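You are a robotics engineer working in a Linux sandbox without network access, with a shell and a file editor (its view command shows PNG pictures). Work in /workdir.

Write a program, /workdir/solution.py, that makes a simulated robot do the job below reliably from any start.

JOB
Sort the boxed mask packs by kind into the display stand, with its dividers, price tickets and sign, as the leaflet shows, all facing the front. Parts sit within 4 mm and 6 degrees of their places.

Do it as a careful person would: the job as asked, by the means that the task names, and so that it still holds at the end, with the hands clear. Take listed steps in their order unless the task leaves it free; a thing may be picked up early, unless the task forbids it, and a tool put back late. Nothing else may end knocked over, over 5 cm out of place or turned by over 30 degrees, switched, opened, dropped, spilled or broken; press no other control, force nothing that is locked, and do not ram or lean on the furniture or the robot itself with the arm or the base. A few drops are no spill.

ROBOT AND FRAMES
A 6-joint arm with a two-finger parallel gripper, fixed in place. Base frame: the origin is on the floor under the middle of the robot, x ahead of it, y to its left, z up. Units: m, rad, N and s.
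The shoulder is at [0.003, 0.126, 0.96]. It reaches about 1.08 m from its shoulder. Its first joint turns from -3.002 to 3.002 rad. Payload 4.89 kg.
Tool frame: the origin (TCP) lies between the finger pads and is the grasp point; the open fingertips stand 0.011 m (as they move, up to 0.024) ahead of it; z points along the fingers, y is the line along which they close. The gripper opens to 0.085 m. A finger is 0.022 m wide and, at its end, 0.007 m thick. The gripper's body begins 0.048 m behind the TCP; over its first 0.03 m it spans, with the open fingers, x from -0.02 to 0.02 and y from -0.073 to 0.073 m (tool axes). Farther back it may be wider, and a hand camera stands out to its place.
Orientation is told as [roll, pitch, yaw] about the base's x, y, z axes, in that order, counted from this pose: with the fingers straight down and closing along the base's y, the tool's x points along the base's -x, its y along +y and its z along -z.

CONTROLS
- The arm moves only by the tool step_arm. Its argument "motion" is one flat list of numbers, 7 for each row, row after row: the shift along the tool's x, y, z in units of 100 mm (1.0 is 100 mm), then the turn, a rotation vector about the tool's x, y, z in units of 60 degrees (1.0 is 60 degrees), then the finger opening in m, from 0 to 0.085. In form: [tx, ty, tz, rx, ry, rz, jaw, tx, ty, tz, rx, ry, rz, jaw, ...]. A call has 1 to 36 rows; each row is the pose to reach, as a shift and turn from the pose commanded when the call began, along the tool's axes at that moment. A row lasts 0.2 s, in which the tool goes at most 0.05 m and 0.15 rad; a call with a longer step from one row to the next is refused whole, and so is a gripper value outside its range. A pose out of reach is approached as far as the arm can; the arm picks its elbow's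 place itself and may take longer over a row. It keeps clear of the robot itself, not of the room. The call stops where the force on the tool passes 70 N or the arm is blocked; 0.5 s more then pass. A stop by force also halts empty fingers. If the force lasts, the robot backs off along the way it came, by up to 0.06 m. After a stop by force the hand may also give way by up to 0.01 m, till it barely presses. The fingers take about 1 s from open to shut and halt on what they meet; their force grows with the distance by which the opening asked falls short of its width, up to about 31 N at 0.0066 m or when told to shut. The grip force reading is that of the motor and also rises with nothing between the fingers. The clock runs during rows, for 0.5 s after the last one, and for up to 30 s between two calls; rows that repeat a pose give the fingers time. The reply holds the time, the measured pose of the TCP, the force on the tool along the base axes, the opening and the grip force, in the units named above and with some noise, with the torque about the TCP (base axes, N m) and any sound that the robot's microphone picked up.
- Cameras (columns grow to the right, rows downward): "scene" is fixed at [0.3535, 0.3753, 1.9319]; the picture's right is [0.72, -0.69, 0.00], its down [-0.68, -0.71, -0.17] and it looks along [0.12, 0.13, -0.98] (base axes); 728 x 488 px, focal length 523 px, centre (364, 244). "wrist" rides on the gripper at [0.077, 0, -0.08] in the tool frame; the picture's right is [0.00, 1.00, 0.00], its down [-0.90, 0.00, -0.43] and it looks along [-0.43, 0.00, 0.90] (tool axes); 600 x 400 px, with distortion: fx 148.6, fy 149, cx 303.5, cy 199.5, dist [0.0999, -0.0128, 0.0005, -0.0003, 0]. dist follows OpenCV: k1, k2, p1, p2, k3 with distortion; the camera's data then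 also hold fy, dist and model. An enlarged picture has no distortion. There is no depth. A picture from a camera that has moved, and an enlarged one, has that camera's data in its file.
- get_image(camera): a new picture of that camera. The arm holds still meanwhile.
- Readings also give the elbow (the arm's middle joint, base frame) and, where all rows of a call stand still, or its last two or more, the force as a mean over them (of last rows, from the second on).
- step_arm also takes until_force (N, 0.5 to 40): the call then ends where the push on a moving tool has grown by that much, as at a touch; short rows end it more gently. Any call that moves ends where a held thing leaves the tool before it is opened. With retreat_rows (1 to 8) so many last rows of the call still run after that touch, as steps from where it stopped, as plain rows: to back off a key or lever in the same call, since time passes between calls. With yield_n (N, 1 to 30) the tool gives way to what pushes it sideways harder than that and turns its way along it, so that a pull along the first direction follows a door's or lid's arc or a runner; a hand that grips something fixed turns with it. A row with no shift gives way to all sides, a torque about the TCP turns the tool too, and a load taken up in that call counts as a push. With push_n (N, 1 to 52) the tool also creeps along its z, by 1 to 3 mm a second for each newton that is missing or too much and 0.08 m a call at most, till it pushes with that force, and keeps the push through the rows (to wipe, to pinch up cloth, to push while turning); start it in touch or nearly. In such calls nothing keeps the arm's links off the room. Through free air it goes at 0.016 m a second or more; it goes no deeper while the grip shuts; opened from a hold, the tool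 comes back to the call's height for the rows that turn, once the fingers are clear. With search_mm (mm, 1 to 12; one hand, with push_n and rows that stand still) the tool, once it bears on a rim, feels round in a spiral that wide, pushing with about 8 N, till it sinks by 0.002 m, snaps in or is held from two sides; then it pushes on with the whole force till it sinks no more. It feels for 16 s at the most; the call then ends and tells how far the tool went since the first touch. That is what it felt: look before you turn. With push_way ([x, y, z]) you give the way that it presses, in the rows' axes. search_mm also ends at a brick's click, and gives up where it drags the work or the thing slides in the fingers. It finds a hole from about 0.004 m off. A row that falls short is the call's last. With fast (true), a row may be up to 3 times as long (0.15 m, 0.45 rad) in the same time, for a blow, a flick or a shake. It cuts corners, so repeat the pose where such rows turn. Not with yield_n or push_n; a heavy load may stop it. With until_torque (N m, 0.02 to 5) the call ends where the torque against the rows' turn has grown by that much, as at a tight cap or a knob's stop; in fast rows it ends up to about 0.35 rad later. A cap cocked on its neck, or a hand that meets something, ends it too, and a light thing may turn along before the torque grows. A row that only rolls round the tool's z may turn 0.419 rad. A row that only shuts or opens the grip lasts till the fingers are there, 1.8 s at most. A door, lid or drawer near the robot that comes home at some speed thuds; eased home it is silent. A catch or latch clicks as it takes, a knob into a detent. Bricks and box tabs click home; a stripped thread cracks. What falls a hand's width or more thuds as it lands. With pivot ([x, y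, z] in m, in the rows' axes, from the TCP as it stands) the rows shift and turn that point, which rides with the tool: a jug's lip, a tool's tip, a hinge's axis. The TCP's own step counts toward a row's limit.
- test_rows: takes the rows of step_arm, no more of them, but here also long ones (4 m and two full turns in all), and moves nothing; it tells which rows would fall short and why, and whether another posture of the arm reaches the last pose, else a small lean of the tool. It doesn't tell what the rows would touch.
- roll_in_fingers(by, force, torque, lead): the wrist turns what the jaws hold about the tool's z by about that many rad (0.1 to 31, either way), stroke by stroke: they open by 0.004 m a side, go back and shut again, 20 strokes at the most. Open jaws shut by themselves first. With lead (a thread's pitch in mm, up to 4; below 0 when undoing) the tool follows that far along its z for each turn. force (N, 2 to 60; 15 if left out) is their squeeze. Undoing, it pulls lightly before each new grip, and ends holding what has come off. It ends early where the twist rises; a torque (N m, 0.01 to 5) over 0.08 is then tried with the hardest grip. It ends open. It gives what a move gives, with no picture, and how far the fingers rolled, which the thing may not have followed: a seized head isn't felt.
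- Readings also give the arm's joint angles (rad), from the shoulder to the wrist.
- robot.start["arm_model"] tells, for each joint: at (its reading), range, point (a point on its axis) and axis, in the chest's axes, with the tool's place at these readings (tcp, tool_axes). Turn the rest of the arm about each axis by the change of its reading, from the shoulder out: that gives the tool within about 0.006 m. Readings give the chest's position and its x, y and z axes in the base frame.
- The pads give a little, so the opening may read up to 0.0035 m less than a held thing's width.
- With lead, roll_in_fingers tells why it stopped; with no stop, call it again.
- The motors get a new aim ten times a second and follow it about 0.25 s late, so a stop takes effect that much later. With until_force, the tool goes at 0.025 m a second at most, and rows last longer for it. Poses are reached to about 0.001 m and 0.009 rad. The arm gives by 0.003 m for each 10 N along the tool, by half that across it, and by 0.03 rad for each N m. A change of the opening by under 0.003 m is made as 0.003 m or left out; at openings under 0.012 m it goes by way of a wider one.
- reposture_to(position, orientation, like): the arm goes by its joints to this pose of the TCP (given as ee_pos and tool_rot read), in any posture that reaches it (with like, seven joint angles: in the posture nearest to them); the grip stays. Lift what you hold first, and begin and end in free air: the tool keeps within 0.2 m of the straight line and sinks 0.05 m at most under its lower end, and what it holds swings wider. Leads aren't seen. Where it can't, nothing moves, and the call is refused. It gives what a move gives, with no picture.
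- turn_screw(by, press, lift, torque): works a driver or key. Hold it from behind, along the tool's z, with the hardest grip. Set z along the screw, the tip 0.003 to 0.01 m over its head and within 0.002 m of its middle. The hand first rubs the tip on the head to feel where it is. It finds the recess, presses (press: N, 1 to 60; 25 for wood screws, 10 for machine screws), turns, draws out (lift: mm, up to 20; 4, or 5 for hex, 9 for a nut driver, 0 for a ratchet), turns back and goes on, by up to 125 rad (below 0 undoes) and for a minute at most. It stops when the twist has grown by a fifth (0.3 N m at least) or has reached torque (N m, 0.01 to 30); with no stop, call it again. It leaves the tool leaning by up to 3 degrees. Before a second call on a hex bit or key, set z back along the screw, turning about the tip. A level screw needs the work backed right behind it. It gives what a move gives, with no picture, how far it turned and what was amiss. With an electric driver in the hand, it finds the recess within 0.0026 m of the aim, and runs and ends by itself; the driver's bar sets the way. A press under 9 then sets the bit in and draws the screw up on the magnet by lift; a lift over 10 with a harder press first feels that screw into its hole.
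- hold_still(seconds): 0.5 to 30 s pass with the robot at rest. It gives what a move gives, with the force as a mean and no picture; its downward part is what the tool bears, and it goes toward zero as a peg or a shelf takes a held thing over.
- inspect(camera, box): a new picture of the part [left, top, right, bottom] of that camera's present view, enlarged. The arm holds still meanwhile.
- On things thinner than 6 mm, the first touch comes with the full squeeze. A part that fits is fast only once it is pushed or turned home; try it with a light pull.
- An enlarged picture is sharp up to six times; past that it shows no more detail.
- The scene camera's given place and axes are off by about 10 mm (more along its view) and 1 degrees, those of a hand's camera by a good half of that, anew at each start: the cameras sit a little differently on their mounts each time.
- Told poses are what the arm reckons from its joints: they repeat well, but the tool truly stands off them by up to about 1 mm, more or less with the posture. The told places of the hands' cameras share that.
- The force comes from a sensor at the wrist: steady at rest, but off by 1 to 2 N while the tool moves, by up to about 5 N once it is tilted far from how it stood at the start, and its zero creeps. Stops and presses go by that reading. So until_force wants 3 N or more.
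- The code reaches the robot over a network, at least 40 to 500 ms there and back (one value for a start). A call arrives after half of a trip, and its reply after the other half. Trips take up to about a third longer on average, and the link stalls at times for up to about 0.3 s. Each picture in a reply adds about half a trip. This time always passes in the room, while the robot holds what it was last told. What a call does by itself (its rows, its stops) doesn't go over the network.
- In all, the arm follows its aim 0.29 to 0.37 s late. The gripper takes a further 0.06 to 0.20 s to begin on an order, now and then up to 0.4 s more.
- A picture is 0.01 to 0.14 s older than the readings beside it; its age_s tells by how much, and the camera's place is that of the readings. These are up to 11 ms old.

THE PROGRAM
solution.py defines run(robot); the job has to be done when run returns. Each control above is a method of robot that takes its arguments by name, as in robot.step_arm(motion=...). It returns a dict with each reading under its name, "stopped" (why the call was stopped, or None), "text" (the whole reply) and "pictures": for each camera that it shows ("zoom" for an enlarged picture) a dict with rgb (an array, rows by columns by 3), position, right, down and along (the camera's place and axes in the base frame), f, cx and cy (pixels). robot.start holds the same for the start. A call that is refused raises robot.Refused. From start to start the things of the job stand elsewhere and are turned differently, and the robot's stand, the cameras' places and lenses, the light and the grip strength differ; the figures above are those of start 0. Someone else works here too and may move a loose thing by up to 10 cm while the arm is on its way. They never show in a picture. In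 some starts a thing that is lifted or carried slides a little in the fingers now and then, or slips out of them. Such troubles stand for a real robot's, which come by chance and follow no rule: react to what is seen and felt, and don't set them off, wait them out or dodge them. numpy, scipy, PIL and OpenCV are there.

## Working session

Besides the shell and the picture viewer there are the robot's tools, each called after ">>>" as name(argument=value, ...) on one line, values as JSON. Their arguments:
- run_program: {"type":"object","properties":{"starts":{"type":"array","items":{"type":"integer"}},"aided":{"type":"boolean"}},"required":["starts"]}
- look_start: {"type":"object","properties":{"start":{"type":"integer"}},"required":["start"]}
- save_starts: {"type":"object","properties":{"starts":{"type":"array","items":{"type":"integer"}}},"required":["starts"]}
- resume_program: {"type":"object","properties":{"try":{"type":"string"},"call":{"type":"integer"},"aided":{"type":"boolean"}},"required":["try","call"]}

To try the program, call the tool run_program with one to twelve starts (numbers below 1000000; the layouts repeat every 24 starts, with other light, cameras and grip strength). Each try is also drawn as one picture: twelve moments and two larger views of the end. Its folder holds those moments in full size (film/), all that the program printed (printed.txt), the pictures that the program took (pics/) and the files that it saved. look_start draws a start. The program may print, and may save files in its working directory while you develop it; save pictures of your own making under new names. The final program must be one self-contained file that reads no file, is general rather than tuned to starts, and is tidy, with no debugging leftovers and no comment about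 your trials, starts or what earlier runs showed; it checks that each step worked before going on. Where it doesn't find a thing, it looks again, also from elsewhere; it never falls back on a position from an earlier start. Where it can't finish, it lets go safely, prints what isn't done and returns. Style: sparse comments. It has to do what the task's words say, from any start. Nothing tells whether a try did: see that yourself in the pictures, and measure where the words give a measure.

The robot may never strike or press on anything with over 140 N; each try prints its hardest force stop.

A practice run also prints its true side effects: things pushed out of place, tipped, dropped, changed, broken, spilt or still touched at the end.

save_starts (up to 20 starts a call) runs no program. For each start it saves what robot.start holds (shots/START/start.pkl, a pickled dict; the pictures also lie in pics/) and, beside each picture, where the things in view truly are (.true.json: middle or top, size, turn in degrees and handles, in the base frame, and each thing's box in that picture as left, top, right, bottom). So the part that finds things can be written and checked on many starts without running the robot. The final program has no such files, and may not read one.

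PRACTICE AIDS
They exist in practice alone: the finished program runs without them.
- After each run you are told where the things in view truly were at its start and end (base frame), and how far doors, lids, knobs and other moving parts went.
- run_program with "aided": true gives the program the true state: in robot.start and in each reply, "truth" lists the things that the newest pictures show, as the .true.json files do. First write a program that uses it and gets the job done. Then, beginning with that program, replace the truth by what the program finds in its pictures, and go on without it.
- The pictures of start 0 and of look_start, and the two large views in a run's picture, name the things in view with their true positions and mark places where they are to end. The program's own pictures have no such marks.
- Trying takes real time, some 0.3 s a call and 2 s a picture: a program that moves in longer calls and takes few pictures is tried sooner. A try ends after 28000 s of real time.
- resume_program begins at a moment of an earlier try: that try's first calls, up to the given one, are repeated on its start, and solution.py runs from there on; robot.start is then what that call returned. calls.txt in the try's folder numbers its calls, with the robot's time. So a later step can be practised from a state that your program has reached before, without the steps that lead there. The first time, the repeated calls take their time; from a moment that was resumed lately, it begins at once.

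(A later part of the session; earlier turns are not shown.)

```bash
cd /workdir; cat dev/p4_job.py
```

```text
# The job

APPROACH, RELEASE = 12, 8
# Stopped less than this above its seat, a part is inside its socket and sinks home when let go.
DROP = {"divider": 0.018, "pack": 0.02, "ticket": 0.0035, "sign": 0.02}
NOWHERE = pose((0, 0, -1))


def padded(points, margin):
    return np.concatenate([points + margin * np.array(d) for d in ((1, 1, 0), (1, -1, 0), (-1, 1, 0), (-1, -1, 0))])


def upright(T):
    return T[2, 2] > 0.997


def held_width(part):
    """In mm. A ticket is held by its ends, since the packs stand too close behind its slot."""
    return round(2 * part.shape.corners[:, 0 if part.shape is TICKET else 1].max() / MM)


def ticket_grasps():
    """Fingertip poses on a ticket's ends: from its top, aslant with one corner of the pads, or on its face."""
    headings = (90 * DEG, -90 * DEG)
    for depth, heading, tilt in itertools.product((25, 22, 19), headings, (0, 0.22, 0.3, -0.22)):
        yield spot(0, 0, 43) @ pose(turn=(tilt, 0, 0)) @ spot(0, 0, -depth, heading)
    for tilt, side, heading in itertools.product((0.45, 0.6, 0.75, 0.9, 1.1), (1, -1), headings):
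        corner = spot(0, side * 9 * np.sin(2 * tilt), 28.5 - 9 * np.cos(2 * tilt))
        yield corner @ pose(turn=(side * tilt, 0, 0)) @ spot(0, -side * 11, 0, heading)
    for lean, side, heading in itertools.product((0, 0.14, -0.14, 0.27, -0.27), (1, -1), headings):
        yield spot(0, -side * (2.5 + 11 * abs(lean)), 22) @ pose(turn=(side * np.pi / 2 + lean, 0, 0)) @ spot(yaw=heading)


def grasps(part):
    """Tool poses in the part's frame, the handiest first. Off its middle, the camera sees its foot."""
    tilts = sorted(np.arange(-7, 8) * 0.15, key=abs)
    if part.shape is TICKET:
        tips = list(ticket_grasps())
    elif part.shape is DIVIDER:
        tips = [spot(-17, 0, 75) @ pose(turn=(0, tilt, 0)) @ spot(z=-19) for tilt in tilts]
    else:
        z, aside = (123, 0) if part.shape is PACK else (73, 45)
        options = sorted(itertools.product(tilts, (1, -1)), key=lambda o: abs(o[0]) + 0.35 * (o[0] * o[1] > 0))
        tips = [spot(42 * np.sin(tilt) - aside * side, 0, z) @ pose(turn=(0, tilt, 0)) @ spot(0, 0, -19, np.arccos(side))
                for tilt, side in options]
    return [tip @ DOWN @ pose((0, 0, -fingertip(held_width(part) * MM))) for tip in tips]


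class Job:
    def __init__(self, robot):
        self.stand, self.rack = Thing("stand", STAND, "stand"), Thing("rack", RACK, "rack")
        self.robot, self.arm, self.mount = robot, Arm(robot, self.stand), np.eye(4)
        self.trays = [Thing("tray", TRAY, "wood") for _ in range(2)]
        self.holders = [self.stand, self.rack, *self.trays]
        self.dividers = [Thing("divider", DIVIDER, "divider", self.rack, spot(x, 0, 7)) for x in (-120, 0, 120)]
        self.tickets = [Thing("ticket", TICKET, "any", self.rack, spot(x, -38, 7)) for x in (-135, -45, 45, 135)]
        self.sign = Thing("sign", SIGN, "sign", self.rack, spot(0, 38, 9))
        self.packs = [Thing("pack", PACK, "any", tray, spot(0, 43 * slot, 4))
                      for tray in self.trays for slot in np.arange(-2.5, 3)]
        self.parts = [*self.dividers, *self.packs, *self.tickets, self.sign]
        self.things = [self.arm.hand, *self.holders, *self.parts]
        self.slots = {part: (part.parent, part.local) for part in self.parts}
        self.rests, self.missing, self.tumbled, self.done = {}, {}, set(), set()
        self.gripped = None

    def group(self, holder):
        return [holder] + [part for part in self.parts if part.parent is holder]

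    def obstacles(self, *but):
        return np.concatenate([apply(t.T, t.shape.points) for t in self.holders + self.parts if t not in but])

    def outline(self):
        """Corners of the fingers and of what they hold, in the tool's frame."""
        hand = self.arm.hand
        return apply(inv(hand.T), np.concatenate([thing.corners for thing in self.group(hand)]))

    def holds(self, part):
        return abs(self.arm.width / MM - held_width(part)) < 1.6

    def lose(self, part):
        self.missing[part] = part.corners.mean(0) * (1, 1, 0) + (0, 0, TABLE)
        part.parent, part.local = None, NOWHERE

    def feel(self, poses, **stops):
        """Moves; tells whether the last pose was reached, and checks that the load is still there."""
        arrived = self.arm.move(poses, **stops)
        for part in self.group(self.arm.hand)[1:]:
            if not self.holds(part):
                self.lose(part)
                raise Trouble(f"a {part.name} slipped out of the fingers")
        return arrived

    def go(self, poses, **stops):
        if not self.feel(poses, **stops):
            raise Trouble("the arm was stopped on its way")

    def above(self, T):
        """The tool's pose at flying height over this one."""
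        self.arm.top = max(CLEAR, *[part.corners[:, 2].max() + 0.02 for part in self.group(self.stand)])
        return self.arm.shaft(T, self.outline())[-1]

    def fly(self, goal):
        self.above(goal)
        self.go(self.arm.flight(goal, self.outline()))

    def rise(self):
        self.above(self.arm.hand.T)
        self.go(self.arm.shaft(self.arm.hand.T, self.outline())[1:])

    def step_aside(self, x, y):
        self.fly(self.above(self.arm.roomy(pose(self.stand.T[:3, :3] @ (x, y, 0)) @ self.above(self.arm.hand.T))))

    def view_from(self, frame, x, y, z, heading):
        """Puts the camera at a place in this frame, with the fingers down."""
        T = self.arm.roomy(frame @ spot(x, y, z, heading * DEG) @ DOWN @ pose(-CAMERA[:3, 3]))
        self.fly(self.above(self.arm.leaned(T, (T @ CAMERA)[:3, 3])))

    def look(self, points):
        return View(self.arm.picture(points), self.things, self.mount)

    def look_at(self, holder, margin):
        return self.look(padded(np.concatenate([thing.corners for thing in self.group(holder)]), margin))

    # Finding things

    def find_from_above(self, side):
        camera = camera_pose(self.robot.start["pictures"]["scene"])
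        aim = camera[:3, 3] + camera[:3, 2] * (TABLE - camera[2, 3]) / camera[2, 2]
        bearing = np.arctan2(aim[1], aim[0]) + side * 60 * DEG
        self.fly(self.arm.roomy(spot(420 * np.cos(bearing), 420 * np.sin(bearing), 1080, bearing) @ DOWN))
        view = View(self.robot.get_image(camera="scene")["pictures"]["scene"], self.holders + self.parts)
        places = list(wood_spots(view, aim))
        middle = np.mean(places, 0)
        misfits = []
        for holder, place, radius in zip(self.holders, [middle, middle, *places], (0.25, 0.3, 0.11, 0.11)):
            holder.T = pose(place, (0, 0, np.arctan2(middle[1], middle[0]) - 90 * DEG))
            misfits.append(sweep_colours(view, self.group(holder), radius, 42 * DEG))
        dbg("scene", np.round(misfits, 2))
        return max(misfits)

    def survey(self):
        """Looks closely at every holder, and finds from that how the hand's camera sits; gives a view of each."""
        left, right = sorted(self.trays, key=lambda tray: (inv(self.stand.T) @ tray.T)[0, 3])
        stations = [(right, 0, -200, 400, 90), (self.stand, 130, -40, 400, 180), (self.stand, 0, -140, 380, 90),
                    (self.rack, 0, -170, 340, 90), (self.stand, -130, -40, 400, 0), (left, 0, -200, 400, 90)]
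        sightings, views = [], {}
        for holder, *station in stations:
            self.view_from(holder.T, *station)
            group = self.group(holder)
            if holder not in views:
                sweep_colours(self.look_at(holder, 0.05), group, 0.13, 18 * DEG)
                self.view_from(holder.T, *station)
            views[holder] = view = self.look_at(holder, 0.01)
            sweep_colours(view, group, 0.024, 6 * DEG)
            align([view], group, (8, 8, 6 if sightings else 22, 0, 0, 2), (10, 10, 10, 1.5, 1.5, 3))
            if align([view], group, (3, 3, 3, 0, 0, 0.5), (10, 10, 10, 1.5, 1.5, 3)) < 0.7:
                raise Trouble(f"the {holder.name} can't be made out")
            sightings.append(sighting(view, group))
            holder.T = level(holder.T)
            self.mount, error = calibrate(sightings)
        dbg("mount", np.round(twist(self.mount) * 1000, 1), "error", np.round(error, 2))
        if max(error) > 0.9:
            raise Trouble("the pictures of the holders disagree")
        return views

    def find_holders(self):
        for side, allowed in ((-1, 0.34), (1, 0.34), (-1.3, 0.4), (1.3, 0.4), (-1, 1), (1, 1)):
            try:
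                if self.find_from_above(side) < allowed:
                    return self.survey()
            except (Trouble, self.robot.Refused) as trouble:
                print(trouble)
                self.mount = np.eye(4)
        raise Trouble("the stand, the rack and the trays can't all be found")

    def read_parts(self, views):
        """Tells the kind of each pack and ticket, and which way each pack faces."""
        for view in views.values():
            view.things = self.holders + self.parts
        for part in self.parts:
            part.colour = base_colour(views[part.parent], part)
        name_kinds(self.packs)
        name_kinds(self.tickets)
        contrasts = [title_contrast(views[pack.parent], pack) for pack in self.packs]
        dbg([(pack.paint, round(float(c), 1)) for pack, c in zip(self.packs, contrasts)])
        for pack, contrast in zip(self.packs, contrasts):
            if contrast < 1.7:
                pack.local = pack.local @ spot(yaw=np.pi)
        dbg([ticket.paint for ticket in self.tickets])

    def stays(self, holder, views):
        """Whether the holder still stands about where it stood; corrects its pose."""
        before = holder.T = level(holder.T)
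        if align(views, self.group(holder), (4, 4, 0, 0, 0, 1), (4, 4, 1, 0.2, 0.2, 1)) > 0.55:
            return True
        holder.T = before
        return False

    def track(self, holder, views):
        """Makes sure of a holder's pose; if it isn't there, looks for it and ends the present step."""
        if self.stays(holder, views):
            return
        for station in ((0, -160, 420, 90), (0, -160, 400, 90), (130, -40, 420, 180), (-130, -40, 420, 0)):
            self.view_from(holder.T, *station)
            holder.T = level(holder.T)
            sweep_colours(self.look_at(holder, 0.09), self.group(holder), 0.13, 36 * DEG)
            view = self.look_at(holder, 0.01)
            align([view], self.group(holder), (8, 8, 0, 0, 0, 2), (10, 10, 1, 0.2, 0.2, 3))
            if self.stays(holder, [view]):
                raise Moved(f"the {holder.name} had to be looked for")
        raise Trouble(f"the {holder.name} can't be found")

    def match(self, part, views, sweep, slack, about_foot=False):
        """Fits a part's pose to the pictures; gives the share of its outline that shows, or 0 if the colour is wrong."""
        share = align(views, [part], sweep, slack, pose(part.shape.middle * (not about_foot)))
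        alike = max(likeness(base_colour(view, part), part.colour, (1.2, 0.5, 0.5)) for view in views)
        dbg("   colour", part.name, part.paint, round(float(alike), 2)) if share > 0.6 else None
        return share if alike > 0.4 else 0.0

    def find_part(self, part, seat, radius):
        """Looks for a part that is not where it should be: in its seat, where it last stood, or lying about."""
        near, views = self.missing[part], []
        frame = pose(near, (0, 0, yaw_of(self.stand.T)))
        for x, y, heading in ((0.9, 0, 180), (-0.9, 0, 0), (0, -1, 90)):
            self.view_from(frame, x * radius / MM, y * radius / MM, 260 + radius / MM, heading)
            views.append(self.look(padded(np.array([near, near + (0, 0, part.shape.corners[:, 2].max())]), radius)))
        for view in views:
            view.things = self.holders + self.parts
        found = [(0.0, None, NOWHERE)]
        for holder, place in ((self.stand, seat), self.rests.get(part, self.slots[part])):
            if holder is None or norm((holder.T @ place)[:2, 3] - near[:2]) > 0.1:
                continue
            self.track(holder, views)
            for height in (0, 0.014, 0.028) if holder is self.stand and part.shape is not TICKET else (0,):
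                part.parent, part.local = holder, raised(place, height)
                lean = 14 if part.shape is TICKET else 6
                share = self.match(part, views, (5, 2, 7, lean, 4, 0), (3, 2, 3, lean, 3, 1), about_foot=True)
                found.append((share + 0.05 - height, holder, part.local))
        part.parent, part.local = None, NOWHERE
        if max(share for share, *_ in found) < 0.85:
            ground = Ground([thing for thing in self.holders + self.parts if thing is not part], near)
            for part.local in lying_poses(views, part, ground, frame, radius)[:15]:
                self.match(part, views, (4, 4, 4, 10, 10, 10), (5, 5, 5, 12, 12, 12))
                share = self.match(part, views, (1, 1, 1, 2, 2, 2), (3, 3, 3, 5, 5, 5))
                rise = ground.rise(apply(part.T, part.shape.points))
                found.append(((share - 5 * abs(rise)) * (share > 0.82), None, raised(part.T, rise if abs(rise) < 0.004 else 0)))
        share, part.parent, part.local = max(found, key=lambda entry: entry[0])
        dbg("   found", round(share, 2), part.parent and part.parent.name, np.round(twist(inv(self.rack.T) @ part.T @ pose(part.shape.middle)) / np.repeat((MM, DEG), 3)), ftr(terr(part)))
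        report_lost(part, near)
        if share < 0.68:
            part.parent, part.local = None, NOWHERE
            raise Trouble(f"a {part.name} is not to be seen")
        del self.missing[part]
        if part.shape is TICKET and (part.parent is None or part in self.tumbled):
            self.tumbled.add(part)
            read_ticket(views, part)

    # Planning

    def opening(self, part, holder):
        return held_width(part) + (RELEASE if holder is self.stand and part is not self.sign else APPROACH)

    def has_room(self, part, T, grasp, opening):
        """Whether the hand can bring the part to this pose, or fetch it from there, and leave."""
        arm, others = self.arm, self.obstacles(part)
        others = others[norm(others[:, :2] - T[:2, 3], axis=1) < 0.45]
        if arm.clearance(T @ grasp, opening, others) < 2 * MM:
            return False
        fingers = finger_shape(opening).corners
        for above in arm.shaft(T @ grasp, np.r_[fingers, apply(inv(grasp), part.shape.corners)]):
            carried = above @ inv(grasp)
            if arm.clearance(above, opening, others) < 2 * MM:
                return False
            leans = carried[:3, 2] @ T[:3, 2] < 0.9999 and carried[2, 3] > T[2, 3] + 0.01
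            if leans and part.shape.gap(apply(inv(carried), others)) < 1.2 * MM:
                return False
        everything = np.r_[others, apply(T, part.shape.points)] if upright(T) else others
        return all(arm.clearance(above, opening, everything) > 1.5 * MM for above in arm.shaft(T @ grasp, fingers))

    def entries(self, part, seat):
        """Where a part may be let go so that it ends on its seat; a sign beyond the upright reach leans in the post."""
        yield self.stand, raised(seat, 0.004 * (part.shape is TICKET))
        for lean in (4, 6, 8, 10, 12) if part is self.sign else ():
            yield self.stand, seat @ spot(z=23) @ pose(turn=(lean * DEG, 0, 0)) @ spot(z=-7)

    def spare_seats(self, part):
        """Free places where a part can be set down to be taken another way."""
        slots = [self.slots[other] for other in self.parts if other.shape is part.shape]
        if part.shape is PACK:
            slots.append((self.rack, spot(0, 0, 24.8)))
        seats = [(holder, place @ spot(yaw=yaw)) for holder, place in slots for yaw in (0, np.pi)]
        if part.shape is TICKET:
            seats += [(tray, spot(0, y, 43.4, yaw) @ pose(turn=(side * 90 * DEG, 0, 0)) @ spot(z=-27))
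                      for tray in self.trays for y in (-21.5, 64.5) for yaw in (0, np.pi) for side in (1, -1)]
        others = [other for other in self.parts if other is not part]
        return [(holder, place) for holder, place in seats
                if all(part.shape.gap(apply(inv(holder.T @ place), apply(o.T, o.shape.points))) > 0.005 for o in others)]

    def next_move(self, part, seat, stops):
        """The place to take a part to next, and the grasp: its seat, or a spare one if no grasp suits both ends."""
        goals, options = list(self.entries(part, seat)), grasps(part)
        places = [(part.parent, part.local), *goals, *(self.spare_seats(part) if stops else ())]

        @functools.cache
        def room(index, option):
            holder, place = places[index]
            T = place if holder is None else level(holder.T) @ place
            return self.has_room(part, T, options[option], self.opening(part, holder))

        def link(a, b):
            return next((i for i in range(len(options)) if room(b, i) and room(a, i)), None)

        targets = range(1, len(goals) + 1)
        for _ in range(stops + 1):
            for index in targets:
                if (option := link(0, index)) is not None:
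                    return *places[index], options[option]
            targets = [a for a in range(len(goals) + 1, len(places)) if any(link(a, b) is not None for b in targets)]
        return None

    # Handling

    def pick(self, part, grasp):
        arm, holder = self.arm, part.parent
        self.rests[part] = holder, part.local
        opening = self.opening(part, holder)
        fingers = finger_shape(opening).corners
        top = max(thing.corners[:, 2].max() for thing in self.group(holder or self.rack) + [part]) + 0.015
        arm.jaw = opening * MM
        self.fly(arm.shaft(part.T @ grasp, fingers, top)[-1])
        view = self.look_at(holder, 0) if holder else self.look(padded(part.corners, 0.04))
        if holder:
            self.track(holder, [view])
        if part.shape in (PACK, TICKET):
            fits = ((3, 1.5, 0, 3, 0, 0), (2, 1, 0.3, 2, 0.3, 1)) if part.T[2, 2] > 0.9 else ((3, 0, 3, 0, 3, 0), (2, 0.5, 2, 1, 2, 1))
            if align([view], [part], *fits) < 0.55:
                self.lose(part)
                raise Trouble(f"a {part.name} is not where it was")
        if part in self.tumbled and read_ticket([view], part):
            raise Trouble("a ticket is the other way round")
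        target = (level(part.T, part.T[2, 3]) if part.shape is PACK and upright(part.T) else part.T) @ grasp
        if not self.feel(arm.shaft(target, fingers, top)[::-1], until_force=8):
            self.lose(part)
            raise Trouble(f"the fingers met something on the way to a {part.name}")
        if abs(grasp[1, 2]) > 0.95:
            self.feel([raised(target, -0.008)], stride=0.002, until_force=4)
        # Packs and tickets get a light squeeze: the full one cracks a pack.
        arm.set_jaw(max(held_width(part) - 4.5, 0) * MM)
        dbg("grip", arm.width, arm.force)
        if not self.holds(part):
            arm.set_jaw(opening * MM)
            self.lose(part)
            raise Trouble(f"the fingers missed a {part.name}")
        off = twist(inv(arm.hand.T) @ part.T @ grasp) * (1, 0, 1, 0, 1, 0)
        part.parent, part.local = arm.hand, pose(off[:3], off[3:]) @ inv(grasp)
        self.gripped = self.look(padded(part.corners, 0.008)) if part.shape is TICKET else None, part.local
        self.rise()

    def check_hold(self, part, goal):
        """Finds how a part has slid in the fingers, and brings it over its goal."""
        if part.shape is TICKET:
            self.fly(self.above(goal @ inv(part.local)))
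            first, gripped = self.gripped
            view = self.look(padded(apply(part.T, np.r_[TICKET.corners, TICKET.corners - (0, 0, 0.015)]), 0.008))
            slide, agreement = print_slide(first, view, gripped)
            dbg("   print slide", np.round(twist(slide) / np.repeat((MM, DEG), 3), 1), round(agreement, 2), ftr(terr(part)))
            if agreement > 0.7 and gripped[2, 2] < -0.9:
                part.local = slide @ gripped
            return
        corners = near_corners(part)
        for margin in (0.018, 0.05):
            views = []
            for x, y in ((0.03, -0.12), (-0.02, -0.06), (0, 0)):
                T = pose(self.stand.T[:3, :3] @ (x, y, 0)) @ self.above(goal @ inv(part.local))
                self.fly(self.above(self.arm.roomy(T)))
                views.append(self.look(padded(apply(part.T, np.r_[corners, corners - (0, 0, 0.02)]), margin)))
            for view in views:
                view.T = views[-1].T
            slide, score = gauge_slide(views, part)
            dbg("gauge", np.round(twist(slide)[[2, 4]] / (MM, DEG), 1), round(score, 1), ftr(terr(part)))
            if score > 0.9:
                if (np.abs(twist(slide)[[2, 4]]) > (3.2 * MM, 1.3 * DEG)).any():
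                    part.local = slide @ part.local
                return

    def rim(self, part, goal, margin):
        """The height of the highest thing within a margin round the foot of a part that is lowered to this pose."""
        corners, points = apply(goal, part.shape.corners), self.obstacles(part)
        foot = apply(inv(level(goal)), corners[corners[:, 2] < corners[:, 2].min() + 0.01])
        near = np.abs(apply(inv(level(goal)), points)[:, :2]) < np.abs(foot[:, :2]).max(0) + margin
        return points[near.all(1), 2].max(initial=corners[:, 2].min())

    def lower(self, part, goal):
        """Lowers a held part, feeling its way; tells whether it is far enough down to be let go."""
        arm, mouth = self.arm, self.rim(part, goal, 0.007)
        flat = mouth < apply(goal, part.shape.corners)[:, 2].min() + 0.003
        end = raised(goal, -0.012 * flat) @ inv(part.local)
        shaft = arm.shaft(end, self.outline(), self.rim(part, goal, (0.025, 0.007)) + 0.025)[::-1]
        self.go(arm.shaft(shaft[0], self.outline())[::-1])
        # A corner that catches at the mouth turns the part in the fingers under a very light push.
        inside = arm.shaft(end, self.outline(), mouth - 0.012)[::-1]
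        entered = self.feel([T for T in shaft if T[2, 3] > inside[0][2, 3]] + inside[:1], stride=0.003, until_force=4)
        dbg("   mouth", entered, round(1000 * (part.corners[:, 2].min() - mouth)), arm.force)
        if len(inside) > 1 and part.corners[:, 2].min() < mouth - 0.006:
            self.feel(inside, stride=0.004, until_force=8 if part.shape is PACK else 12)
        dbg("seated", np.round(twist(inv(goal) @ part.T) / np.repeat((MM, DEG), 3), 1), ftr(terr(part)))
        return part.T[2, 3] - goal[2, 3] < (DROP[part.name] if upright(goal) or part is not self.sign else 0.005)

    def straighten(self, sign):
        """Pushes a sign that leans in the post's mouth upright with the front finger, so that it sinks home."""
        arm = self.arm
        tips = apply(arm.hand.T, [(0, 0, fingertip(arm.width))])[0]
        aim = apply(inv(self.stand.T), tips) * (1, 0, 1) + (0, 0.0795 + arm.width / 2, 0)
        aim = apply(self.stand.T, aim)
        self.feel([arm.leaned(pose(aim - tips) @ arm.hand.T, aim)], stride=0.003, until_force=5)
        arm.set_jaw(0.04)

    def put(self, part, holder, place, seat):
        arm = self.arm
        for x, y in ((0, 0), (0, 0), (0, 1.5), (0, -1.5), (2.5, 0), (-2.5, 0)):
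            self.check_hold(part, holder.T @ place)
            if part.shape is PACK and holder is not self.rack and abs(twist(part.local @ inv(self.gripped[1]))[4]) > 11 * DEG:
                raise Trouble("a pack has turned too far in the fingers")
            try:
                self.track(holder, [self.look(padded((holder.T @ place)[None, :3, 3], 0.12))])
            except Moved:
                continue
            if self.lower(part, holder.T @ place @ spot(x, y)):
                break
        else:
            raise Trouble(f"a {part.name} won't go in")
        arm.set_jaw(self.opening(part, holder) * MM)
        part.parent, part.local = self.rests[part] = holder, seat if holder is self.stand else place
        if holder is self.stand and not upright(place):
            self.straighten(part)
        self.step_aside(*((0.06, 0) if part.shape is DIVIDER else (0, -0.06)))
        view = self.look(padded(part.corners, 0.05))
        self.stays(holder, [view])
        sweep = (4, 3, 4, 3, 0, 0) if holder is self.stand else (20, 3, 3, 3, 2, 0)
        if self.match(part, [view], sweep, (sweep[0], 3, 3, 3, 2, 2)) < 0.55 or holder is self.stand and not self.seated(part, seat):
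            self.lose(part)
            raise Trouble(f"a {part.name} is not where it was put")
        if part in self.tumbled:
            read_ticket([view], part)

    def put_aside(self, part, seat):
        """Sets a held part down on the rack, to be taken afresh."""
        place = spot(0, 0, 24.8) if part.shape is PACK else self.slots[part][1]
        ways = [place @ spot(yaw=yaw) for yaw in (0, np.pi)]
        self.put(part, self.rack, min(ways, key=lambda way: abs(self.arm.roll(self.rack.T @ way @ inv(part.local)))), seat)

    def seated(self, part, seat):
        middle = pose(part.shape.middle)
        off = twist(inv(self.stand.T @ seat @ middle) @ part.T @ middle) / np.repeat((MM, DEG), 3)
        dbg("   off", np.round(off, 1)) if np.abs(off[:3]).max() < 50 else None
        return (np.abs(off) < (4, 4, 5, 6, 6, 6)).all()

    def transfer(self, part, seat):
        """Works on a part until it is seen on its seat; tells whether it is."""
        radii = [0.12, 0.16, 0.24]
        searches = 0
        for _ in range(14):
            try:
                if part.parent is self.arm.hand:
                    self.put_aside(part, seat)
                elif part in self.missing:
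                    if searches == len(radii):
                        break
                    searches += 1
                    self.find_part(part, seat, radii[searches - 1])
                    searches = 0
                elif self.seated(part, seat):
                    part.parent, part.local = self.stand, seat
                    return True
                elif move := self.next_move(part, seat, 0) or self.next_move(part, seat, 3):
                    holder, place, grasp = move
                    dbg("===", part.name, part.paint, holder.name, np.round(place[:3, 3] * 1000), "grasp", np.round(grasp[:3, 2], 2), round(grasp[0, 0], 1))
                    self.pick(part, grasp)
                    self.put(part, holder, place, seat)
                else:
                    print(f"there is no way to take hold of a {part.name}")
                    break
            except (Trouble, self.robot.Refused) as trouble:
                print(trouble)
        return False

    def steps(self):
        """The leaflet's steps: which parts may go to which seat in the stand."""
        for x in (-LANE, 0, LANE):
            yield self.dividers, spot(x, 3, 8, 90 * DEG)
        for lane, kind in enumerate(KINDS):
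            for y, floor in POCKETS:
                yield [pack for pack in self.packs if pack.paint == kind], spot((lane - 1.5) * LANE, y, floor)
        for lane, kind in enumerate(KINDS):
            yield [ticket for ticket in self.tickets if ticket.paint == kind], spot((lane - 1.5) * LANE, -81, 10)
        yield [self.sign], spot(0, 82, 164)

    def let_go(self):
        """Stands what the fingers still hold on the table beside the stand, and lifts the hand clear."""
        arm = self.arm
        for part in self.group(arm.hand)[1:]:
            others = self.obstacles(part)[:, :2]
            places = [self.stand.T @ spot(x, y) for x in range(-400, 401, 50) for y in (-140, -110, 0)]
            place = max(places, key=lambda T: norm(others - T[:2, 3], axis=1).min())
            goal = min((place @ spot(z=-5, yaw=yaw) @ inv(part.local) for yaw in (0, np.pi)), key=lambda T: abs(arm.roll(T)))
            self.fly(self.above(goal))
            self.feel(arm.shaft(goal, self.outline())[::-1], until_force=5)
            arm.set_jaw((held_width(part) + APPROACH) * MM)
            self.lose(part)
        self.rise()

    def fill(self):
        seats = {}
        for parts, seat in self.steps():
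            parts = sorted((part for part in parts if part not in seats),
                           key=lambda part: (part.local[0, 0] > 0, -norm(part.T[:2, 3])))
            part = next((part for part in parts if self.next_move(part, seat, 0)), parts[0])
            seats[part] = seat
            if self.transfer(part, seat):
                self.done.add(part)
            self.let_go()


def run(robot):
    job = Job(robot)
    try:
        job.read_parts(job.find_holders())
        job.fill()
    except (Trouble, robot.Refused) as trouble:
        print(trouble)
    for part in job.parts:
        if part not in job.done:
            print("Not in its place:", part.name, part.paint if part.paint in KINDS else "")
```

```bash
cd /workdir; cat dev/p3_arm.py; cat dev/x_drop.py; cat dev/dbg.py; cat dev/build.sh
```

```text
# Moving

DOWN = pose(turn=(0, np.pi, 0))
CAMERA = spot(77, 0, -79.4, 90 * DEG) @ pose(turn=(-0.445, 0, 0))
CLEAR = TABLE + 0.21
SPAN = 0.8145


class Trouble(Exception):
    """A step did not work."""


class Moved(Trouble):
    """A holder has been found anew."""


class Arm:
    def __init__(self, robot, stand):
        self.robot, self.stand, start = robot, stand, robot.start
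        self.shoulder = np.add(start["chest position"], start["arm_model"]["point"][0])
        self.hand = Thing("hand", finger_shape(85), None)
        self.offset, self.jaw, self.top, self.berth = np.zeros(3), 0.085, CLEAR, 0.0
        self.note(start)

    def note(self, reply):
        turn = Rotation.from_euler("xyz", reply["tool_rot"]).as_rotvec()
        self.hand.T = pose(self.offset + reply["ee_pos"], turn) @ DOWN
        self.width, self.force = reply["gripper_width"], np.array(reply["contact_force"])
        self.hand.shape = finger_shape(round(self.width / MM))

    def wrist(self, position, axis):
        """The centres of the three wrist joints, from the hand inward."""
        last = position - 0.2417 * axis
        x, y, _ = last - self.shoulder
        bearing = np.arctan2(y, x) - np.arcsin(min(0.127 / np.hypot(x, y), 1))
        side = np.array([-np.sin(bearing), np.cos(bearing), 0])
        link = np.cross(axis, side)
        middle = last - 0.1 * link / norm(link)
        return np.array([last, middle, middle - 0.127 * side])

    def span(self, T):
        return norm(self.wrist(T[:3, 3], T[:3, 2])[2] - self.shoulder)

    def cramped(self, T):
        """Whether the wrist is so near the shoulder that the arm would meet the robot's body."""
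        x, y, z = self.wrist(T[:3, 3], T[:3, 2])[2] - self.shoulder
        least = np.interp(z, (-0.25, -0.08, 0.15, 0.2, 0.3, 0.4), (0.34, 0.185, 0.185, 0.228, 0.272, 0.295))
        return np.hypot(x, y) < least + self.berth

    def roll(self, T):
        """The angle of the last joint."""
        last, middle, _ = self.wrist(T[:3, 3], T[:3, 2])
        return np.arctan2((last - middle) @ T[:3, 1], (middle - last) @ T[:3, 0])

    def rolled(self, position, axis, roll):
        last, middle, _ = self.wrist(position, axis)
        link = (last - middle) / 0.1
        x = -np.cos(roll) * link - np.sin(roll) * np.cross(axis, link)
        return pose(position, Rotation.from_matrix(np.stack([x, np.cross(axis, x), axis], 1)).as_rotvec())

    def leaned(self, T, pivot):
        """The pose, leaned about the pivot toward the stand's front as far as the reach needs."""
        for lean in np.arange(0, 0.9, 0.005):
            leaning = turned_about(T, pivot, lean * self.stand.T[:3, 0])
            if self.span(leaning) <= SPAN:
                break
        return leaning

    def roomy(self, T):
        """The pose, shifted away from the robot as far as the arm needs."""
        while self.cramped(T) and norm(T[:2, 3]) < 0.7:
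            T = pose(0.01 * T[:3, 3] * (1, 1, 0) / norm(T[:2, 3])) @ T
        return T

    def lowest(self, T, outline):
        """The lowest point of the hand, the wrist and an outline given in the tool's frame."""
        points = np.r_[apply(T, outline), apply(T, PALM.corners), self.wrist(T[:3, 3], T[:3, 2]) - (0, 0, 0.06)]
        return points[points[:, 2].argmin()]

    def shaft(self, T, outline, top=None):
        """Poses from this one straight up, until everything is above the top."""
        foot = apply(T, outline)
        foot = foot[foot[:, 2] < foot[:, 2].min() + 0.01].mean(0)
        poses, height = [T], 0
        while (missing := (top or self.top) - self.lowest(poses[-1], outline)[2]) > 0.1 * MM:
            height += min(missing, 0.025)
            poses.append(self.leaned(raised(T, height), foot + (0, 0, height)))
        return poses

    def flight(self, goal, outline):
        """Poses to the goal that keep everything above the top and the last joint in its range."""
        up, down = self.shaft(self.hand.T, outline), self.shaft(goal, outline)[::-1]
        a, b, across = up[-1], down[0], []
        rolls = self.roll(a), self.roll(b)
        count = int(max(norm(b[:3, 3] - a[:3, 3]) / 0.04,
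                        np.hypot(rolls[1] - rolls[0], norm(b[:3, 2] - a[:3, 2])) / 0.1)) + 1
        for share in np.arange(1, count) / count:
            T = self.roomy(a + share * (b - a))
            T = self.rolled(T[:3, 3], T[:3, 2] / norm(T[:3, 2]), np.interp(share, (0, 1), rolls))
            across.append(self.shaft(self.leaned(T, self.lowest(T, outline)), outline)[-1])
        return up[1:] + across + down

    def clearance(self, T, opening, points):
        """How near the hand and wrist come to the points."""
        lowest = self.lowest(T, finger_shape(opening).corners)[2]
        if self.span(T) > SPAN or self.cramped(T) or abs(self.roll(T)) > 2.95 or lowest < TABLE:
            return -1.0
        points = points[points[:, 2] > lowest - 0.01]
        local = apply(inv(T), points)
        local = local[(np.abs(local[:, :2]) < (0.115, 0.085)).all(1)]
        wrist = min(norm(points - joint, axis=1).min(initial=1) for joint in self.wrist(T[:3, 3], T[:3, 2]))
        return min(finger_shape(opening).gap(local), PALM.gap(local) - 4 * MM, wrist - 0.075)

    def move(self, poses, stride=0.04, **stops):
        """Goes through the poses; tells whether it came to the last."""
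        rows, last = [], self.hand.T
        for T in poses:
            step = twist(inv(last) @ T)
            count = int(max(norm(step[:3]) / stride, norm(step[3:]) / 0.13)) + 1
            rows += [last @ pose(*np.split(step * (i + 1) / count, 2)) for i in range(count)]
            last = T
        rows.append(last)
        while rows:
            steps = [twist(inv(self.hand.T) @ T) for T in rows[:36]]
            steps = list(itertools.takewhile(lambda step: norm(step[3:]) < 2.8, steps))
            motion = [[*step[:3] * 10, *step[3:] / (60 * DEG), self.jaw] for step in steps]
            reply = self.robot.step_arm(motion=np.ravel(motion).tolist(), **stops)
            self.note(reply)
            short = norm(self.hand.T[:3, 3] - rows[len(steps) - 1][:3, 3]) > 0.005
            if short and "robot's body" in reply["text"]:
                self.berth += 0.015
            if reply["stopped"] or short and (stops or len(rows) == 1 or "out of reach" in reply["text"]):
                return False
            rows = rows[len(steps) - short:]
        return True

    def set_jaw(self, opening):
        self.jaw = float(opening)
        self.note(self.robot.step_arm(motion=[0, 0, 0, 0, 0, 0, self.jaw] * 2))

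    def picture(self, points):
        """An enlarged picture from the hand's camera that holds these points."""
        lens = self.robot.start["pictures"]["wrist"]
        p = apply(inv(self.hand.T @ CAMERA), points)
        xy = np.clip(p[:, :2] / np.maximum(p[:, 2:], 0.01), (-1.3, -1.1), (1.3, 1.1))
        r2 = (xy ** 2).sum(1, keepdims=True)
        uv = lens["f"] * xy * (1 + lens["dist"][0] * r2 + lens["dist"][1] * r2 ** 2) + (lens["cx"], lens["cy"])
        size = np.array(lens["rgb"].shape[1::-1])
        half = size / 2 * np.clip(1.12 * (np.ptp(uv, axis=0) / size).max(), 1 / 6, 0.8)
        middle = np.clip((uv.min(0) + uv.max(0)) / 2, half, size - half)
        box = np.r_[middle - half, middle + half].round().astype(int).tolist()
        picture = self.robot.inspect(camera="wrist", box=box)["pictures"]["zoom"]
        # The camera's place, not the joints' reckoning, is what all that is seen is measured from.
        told = camera_pose(picture) @ inv(CAMERA)
        self.offset += told[:3, 3] - self.hand.T[:3, 3]
        self.hand.T = told
        return picture

_rng = np.random.default_rng(int(_time.time() * 1e6) % 1000003); _done = set(); _rise0, _ch0 = Job.rise, Job.check_hold
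_P = dict(ticket=0.5, pack=0.0, divider=0.0, sign=0.0); _mode = {}
def _drop(self, part, T, why):
    a = self.arm; _done.add(part); a.move([pose(_rng.normal(0, 0.001, 3)) @ T @ pose(turn=(0, _rng.normal(0, 0.08), 0))])
    a.set_jaw(a.width + 0.012); self.lose(part); raise Trouble(f"DROPPED {part.paint} {why}")
def _rise(self):
    for part in self.group(self.arm.hand)[1:]:
        if part not in _mode: _mode[part] = _rng.choice(('lift', 'lift', 'fly', 'down')) if _rng.random() < _P[part.name] else None
        if _mode[part] == 'lift' and part not in _done:
            h = _rng.uniform(0.04, 0.18); self.arm.move([raised(self.arm.hand.T, h)]); _drop(self, part, self.arm.hand.T, f'lift{h:.2f}')
    _rise0(self)
def _check(self, part, goal):
    if _mode.get(part) == 'fly' and part not in _done:
        T = self.arm.hand.T; d = (goal[:3, 3] - part.T[:3, 3]) * (1, 1, 0) * _rng.uniform(0.1, 0.9); _drop(self, part, pose(d) @ T, 'fly')
    _ch0(self, part, goal)
    if _mode.get(part) == 'down' and part not in _done:
        h = _rng.uniform(0.04, 0.16); self.arm.move([raised(goal, h) @ inv(part.local)]); _drop(self, part, self.arm.hand.T, f'down{h:.2f}')
Job.rise, Job.check_hold = _rise, _check
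_run2 = run
def run(robot):
    _run2(robot); raise RuntimeError('stress build')


# ---- debug hooks (not in the final program)
import pickle as _pk, time as _time, traceback as _tb
_SH = dict(STAND=STAND, RACK=RACK, TRAY=TRAY, PACK=PACK, DIVIDER=DIVIDER, TICKET=TICKET, SIGN=SIGN, PALM=PALM)
_D = dict(n=0, job=None, f=None, t=open('dbg.txt', 'w'))
import builtins as _b
def dbg(*a): _b.print(*a, file=_D['t'], flush=True)
def print(*a):
    dbg(*a)
    if str(a[0]).startswith(('real', 'Not in', 'Trace')) or 'Error' in str(a[0]): _b.print(*a)
def _snap():
    j = _D['job']; nm = {id(v): k for k, v in _SH.items()}
    return [(t.name, nm.get(id(t.shape), round(j.arm.width / MM)), t.paint, j.things.index(t.parent) if t.parent else None, t.local.copy()) for t in j.things]
def _log(*rec):
    if _D['f'] is None: _D['f'] = open('log.pkl', 'wb')
    _pk.dump(rec, _D['f']); _D['f'].flush()
_vi = View.__init__
def _vinit(self, picture, things, mount=np.eye(4)):
    _vi(self, picture, things, mount); _D['n'] += 1; self.n = _D['n']
    _log('view', self.n, {k: v for k, v in picture.items() if k != 'rgb'}, cv2.imencode('.png', picture['rgb'])[1].tobytes(), mount, _snap())
View.__init__ = _vinit
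_ji = Job.__init__
def _jinit(self, robot):
    _ji(self, robot); _D['job'] = self
Job.__init__ = _jinit
_TN = dict(stand='display stand', rack='rack', tray='tray', divider='divider', ticket='ticket', sign='mask sign', pack='pack')
def terr(t, truth=None):
    truth = truth or _D.get('truth') or []
    c = (t.shape.corners.min(0) + t.shape.corners.max(0)) / 2; T = t.T; w = apply(T, c)
    cand = [x for x in truth if _TN[t.name] in x['name']]
    if not cand: return None
    x = min(cand, key=lambda x: norm(w - x['centre']))
    e = (x['centre'] - w) @ T[:3, :3] / MM
    if norm(e) > 30 and t.parent is not None and t.parent.name != 'hand': return None
    yaw = (x['yaw'] + (90 if t.name == 'divider' else 0) - yaw_of(T) / DEG + 180) % 360 - 180
    return np.r_[e, yaw, x['tilt'], np.arccos(min(T[2, 2], 1)) / DEG]
def ftr(e): return '' if e is None else ' TRUE-EST ' + ' '.join(f'{x:.1f}' for x in e[:4]) + f' tilt {e[4]:.0f}/{e[5]:.1f}'
def report_lost(part, near):
    j = _D['job']; cand = [x for x in _D.get('truth') or [] if _TN[part.name] in x['name']]
    cand = [x for x in cand if all(norm(np.array(x['centre']) - p.corners.mean(0)) > 0.012 for p in j.parts if p.name == part.name and p is not part)]
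    for x in cand[:2]:
        dbg('LOST', x['name'], 'stand frame', np.round(apply(inv(j.stand.T), np.array(x['centre'])) * 1000), 'from drop', np.round((x['centre'] - near) @ j.stand.T[:3, :3] * 1000), 'yaw', round(x['yaw'] - yaw_of(j.stand.T) / DEG), 'tilt', x['tilt'])
def _wrap(fn):
    def w(view, group, *a, **k):
        before, T0 = _snap(), group[0].T
        r = fn(view, group, *a, **k)
        idx = [_D['job'].things.index(t) for t in group]
        d = twist(inv(T0) @ group[0].T) / np.repeat((MM, DEG), 3)
        ns = [v.n for v in view] if isinstance(view, list) else [view.n]; view = view[-1] if isinstance(view, list) else view
        dbg(f'   [v{view.n} {fn.__name__} {group[0].name}{idx[0]} f={view.f:.0f}] {r:.2f} d=' + ' '.join(f'{x:.1f}' for x in d) + ftr(terr(group[0])))
        for n in ns: _log(fn.__name__, n, idx, a, k, r, before, _snap())
        return r
    return w
align = _wrap(align); sweep_colours = _wrap(sweep_colours)
class _Spy:
    def __init__(s, r): s._r = r; s.start = r.start; s.Refused = r.Refused; s.n = 0
    def __getattr__(s, name):
        def call(**k):
            o = getattr(s._r, name)(**k); s.n += 1; s.t = o.get('time_s', getattr(s, 't', 0))
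            _D['truth'] = o.get('truth')
            extra = [l for l in o['text'].split('\n') if l.split(':')[0] not in ('time_s', 'ee_pos', 'tool_rot', 'contact_force', 'torque', 'gripper_width', 'gripper_force', 'joint angles', 'elbow', 'chest position', 'chest axes', "joints allow a turn about the tool's z of", 'mean force', 'stops so far')]
            if name == 'step_arm' and (extra or o['stopped']): dbg(f'   <call {s.n} t={o["time_s"]} F={o["contact_force"]}', ' | '.join(extra)[:150])
            _log('call', s.n, name, k, {a: b for a, b in o.items() if a != 'pictures'})
            return o
        return call
_run = run
def run(robot):
    t0 = _time.time(); spy = _Spy(robot)
    try: _run(spy)
    except Exception: print(_tb.format_exc()[-300:])
    print(f'real {_time.time() - t0:.0f}s cpu {_time.process_time():.0f}s calls {spy.n} views {_D["n"]} robot time {spy.t}')

_an = Arm.note
def _note(self, reply):
    _an(self, reply); j = _D['job']
    for p in j.group(self.hand)[1:] if j else []:
        e = terr(p)
        if e is not None and norm(e[:3]) < 30 and (norm(e[:3]) > 3.5 or abs(e[4] - e[5]) > 1.5): dbg(f'   HELD t={reply["time_s"]} w={self.width} z={p.T[2,3]-TABLE:.3f}', ftr(e))
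Arm.note = _note
#!/bin/bash
cd /workdir; cat dev/p1_geo.py dev/p2_see.py dev/p3_arm.py dev/p4_job.py > solution.py
[ $# = 0 ] && sed -i -E '/^ *(dbg|report_lost)\(/d' solution.py
for x in "$@"; do [ "$x" = debug ] && x=dev/dbg.py; cat $x >> solution.py; done
python -m py_compile solution.py && wc -l solution.py
```

```bash
cd /workdir; python dev/events.py 022 46 48
```

```text
022_start46  |divdi "a divider slipped out of the fingers" found 0.93 rack |divdi g-0.5/2/2.8 s29(0.7,-1,-3.9) "a divider slipped out of the fingers" found 0.97 None "there is no way to take hold of a divider" |paccl g6/0.3/2.8 |pacpi s3 |ticki p0.7/5.2/0.4/0.95 |ticpa "DROPPED pale lift0.11" found 1.05 rack |ticpa "a ticket slipped out of the fingers" found 1.05 rack |ticpa s6(1.1,0.8,0.5) s5(1,0.4,-0) s7(0.2,1,0) |ticpi "DROPPED pink fly" found 0.0 None "a ticket is not to be seen" found 0.0 None "a ticket is not to be seen" found 0.99 None |ticpi>tray p-0/0/0.2/0.56 |ticpi>tray p0/0/0/0.79 |ticpi s3(1.9,0.7,-6.3) |sigsi g6.2/11.9/2.2 "a sign is not where it was put" found 0.39 stand "a sign is not to be seen" found 0.35 stand "a sign is not to be seen" found 0.39 stand "a sign is not to be seen" "Not in its place: divider" "Not in its place: sign"
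022_start48  |divdi g-1/2.3/3.6 |paccl g12.5/1.8/2.5 |paccl "a pack is not where it was put" found 0.95 stand |paccl g0.4/27.9/0.5 g0.9/28.1/1.4 "a pack has turned too far in the fingers" s22(-20.8,-0.6,-17.7) s23(-21,0.4,-18.4) g-0.5/4.2/1.1 s24(-18.7,-1.3,-21.1) g25/-41.8/-0 g26.4/-39.9/-0 s24(-18.5,-1.1,-20.9) g23.3/-44.7/-0.1 g23.3/-45/-0 s24(-17.9,-0.6,-20.7) g24.2/-43.2/-0 g23.3/-45/-0.1 s25(-16,-0.3,-25.6) "a pack won't go in" g1.8/39.2/0 g25.8/-44.2/-0.1 s25(-15.9,-0.8,-25.1) g1.8/39.2/-0.1 g25.3/-44.9/-0.1 s25(-15.3,-1,-24.7) g26.6/-42.4/-0.1 g26.6/-42.8/-0.1 s25(-15.8,-0.9,-25.6) g26.3/-44.5/-0.1 g25.3/-44.9/-0.1 s25(-15.9,-0.2,-24.6) g26.7/-43.8/0.3 g26.3/-44.9/-0 s27(-15.6,-1.2,-26.9) g26.8/-45/-0.2 g26.8/-45/-0.1 s26(-16.3,-0.1,-26.4) "a pack won't go in" g26.8/-45/-0.1 g26.8/-45/-0.2 s26(-16.2,-0.3,-26.4) g26.8/-45/-0.1 g26.8/-45/-0.2 s26(-16.1,-1.2,-25.2) g26.8/-45/-0.1 g26.8/-45/-0.2 s26(-16.8,-1.1,-25.4) g0.1/-7.7/-0.2 g26.3/-44.9/-0.1 s26(-16.4,-0.6,-25.5) g26.8/-45/-0.1 g26.8/-45/-0.1 s27(-16.3,-1.6,-26.2) g1.8/39.2/-0.1 g26.8/-45/-0.2 s26(-15.8,-0.7,-25.6) "a pack won't go in" g26.8/-45/-0.1 g2.4/40.6/-0.1 s27(-16.5,-1.4,-26.4) g26.8/-45/-0.3 g2.4/40.6/-0.3 s27(-16.6,-1.4,-26.1) g26.8/-45/-0.3 g2.4/40.6/-0.3 s26(-16,-1,-25.9) g26.8/-45/-0.3 g26.8/-45/0.2 s26(-16,-1,-25.7) g1.8/39.2/-0.2 g26.8/-45/-0.1 s27(-15.2,-1.1,-25.8) g26.8/-45/0.2 g26.8/-45/-0.2 s27(-15.8,-1.6,-25.9) "a pack won't go in" g26.8/-45/-0.2 g26.8/-45/-0.2 s26(-16.2,-1.5,-25.6) g26.8/-45/-0.1 g26.8/-45/-0.2 s26(-15.7,-0.8,-25.4) g26.8/-45/-0.2 g26.8/-45/-0.1 s26(-17.5,-1.6,-25.5) g26.8/-45/0.3 g26.8/-45/-0.2 s26(-17,-1.1,-25.4) g26.8/-45/-0.1 g26.8/-45/-0.1 s27(-15.6,-0.4,-26.9) g1.8/39.2/-0.1 g1.2/38.2/-0.3 s26(-16.1,-1,-25.8) "a pack won't go in" g1.8/39.2/-0.1 g2.4/40.6/-0.3 s27(-15.8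,-2.4,-26.1) g1.8/39.2/-0.2 g2.4/40.6/-0.3 s27(-16.3,-1.7,-25.9) g26.8/-45/-0.2 g26.8/-45/-0.3 s27(-16.4,-1.6,-26.1) g1.8/39.2/0 g2.4/40.6/-0.2 s27(-16.7,-1.3,-26.1) g26.8/-45/-0.3 g2.4/40.6/-0.3 s26(-15.8,-1.7,-25.7) g26.8/-45/-0.1 g26.8/-45/-0.2 s26(-16.3,-1.3,-25.7) "a pack won't go in" g26.8/-45/-0.2 g26.8/-45/-0.2 s26(-16,-1.3,-25.8) g26.8/-45/-0.1 g26.8/-45/-0.2 s26(-15.6,-1.3,-25.2) g26.8/-45/-0.2 g26.8/-45/-0.2 s26(-15.9,-1.2,-25.8) g26.8/-45/-0.2 g2.4/40.6/-0.1 "a pack slipped out of the fingers" found 0.0 None "a pack is not to be seen" found 0.0 None "a pack is not to be seen" found 0.0 None "a pack is not to be seen" |packi g10/4.6/2.8 |packi s3(0.5,-38.5,-25.6) |pacpi g7.5/0.1/2.6 |ticcl "DROPPED cloth lift0.17" found 0.3 rack "a ticket is not to be seen" found 0.53 rack "a ticket is not to be seen" found 0.84 None "there is no way to take hold of a ticket" |ticki "DROPPED kids lift0.13" found 0.98 None |ticki>tray p0/0/-0.2/0.75 |ticki p0.8/5.4/0.4/0.92 |ticpa "DROPPED pale lift0.15" found 0.41 rack "a ticket is not to be seen" found 0.99 None |ticpa>tray p-0.1/-4.5/11.4/0.47 |ticpa>rack p5/9.1/-34.4/0.3 |ticpa "a ticket slipped out of the fingers" found 1.02 stand |ticpa>rack "a ticket is the other way round" |ticpi "DROPPED pink lift0.08" found 0.99 None |ticpi>tray "a ticket slipped out of the fingers" found 1.0 None "there is no way to take hold of a ticket" |sigsi "the rack had to be looked for" |sigsi "the arm was stopped on its way" |sigsi "the arm was stopped on its way" |sigsi "the arm was stopped on its way" |sigsi "the arm was stopped on its way" |sigsi "the arm was stopped on its way" |sigsi "the arm was stopped on its way" |sigsi "the arm was stopped on its way" |sigsi "the arm was stopped on its way" |sigsi "the arm was stopped on its way" |sigsi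 "the arm was stopped on its way" |sigsi "the arm was stopped on its way" |sigsi "the arm was stopped on its way" |sigsi "the arm was stopped on its way" "Not in its place: pack cloth" "Not in its place: ticket pink" "Not in its place: ticket cloth" "Not in its place: sign"
```

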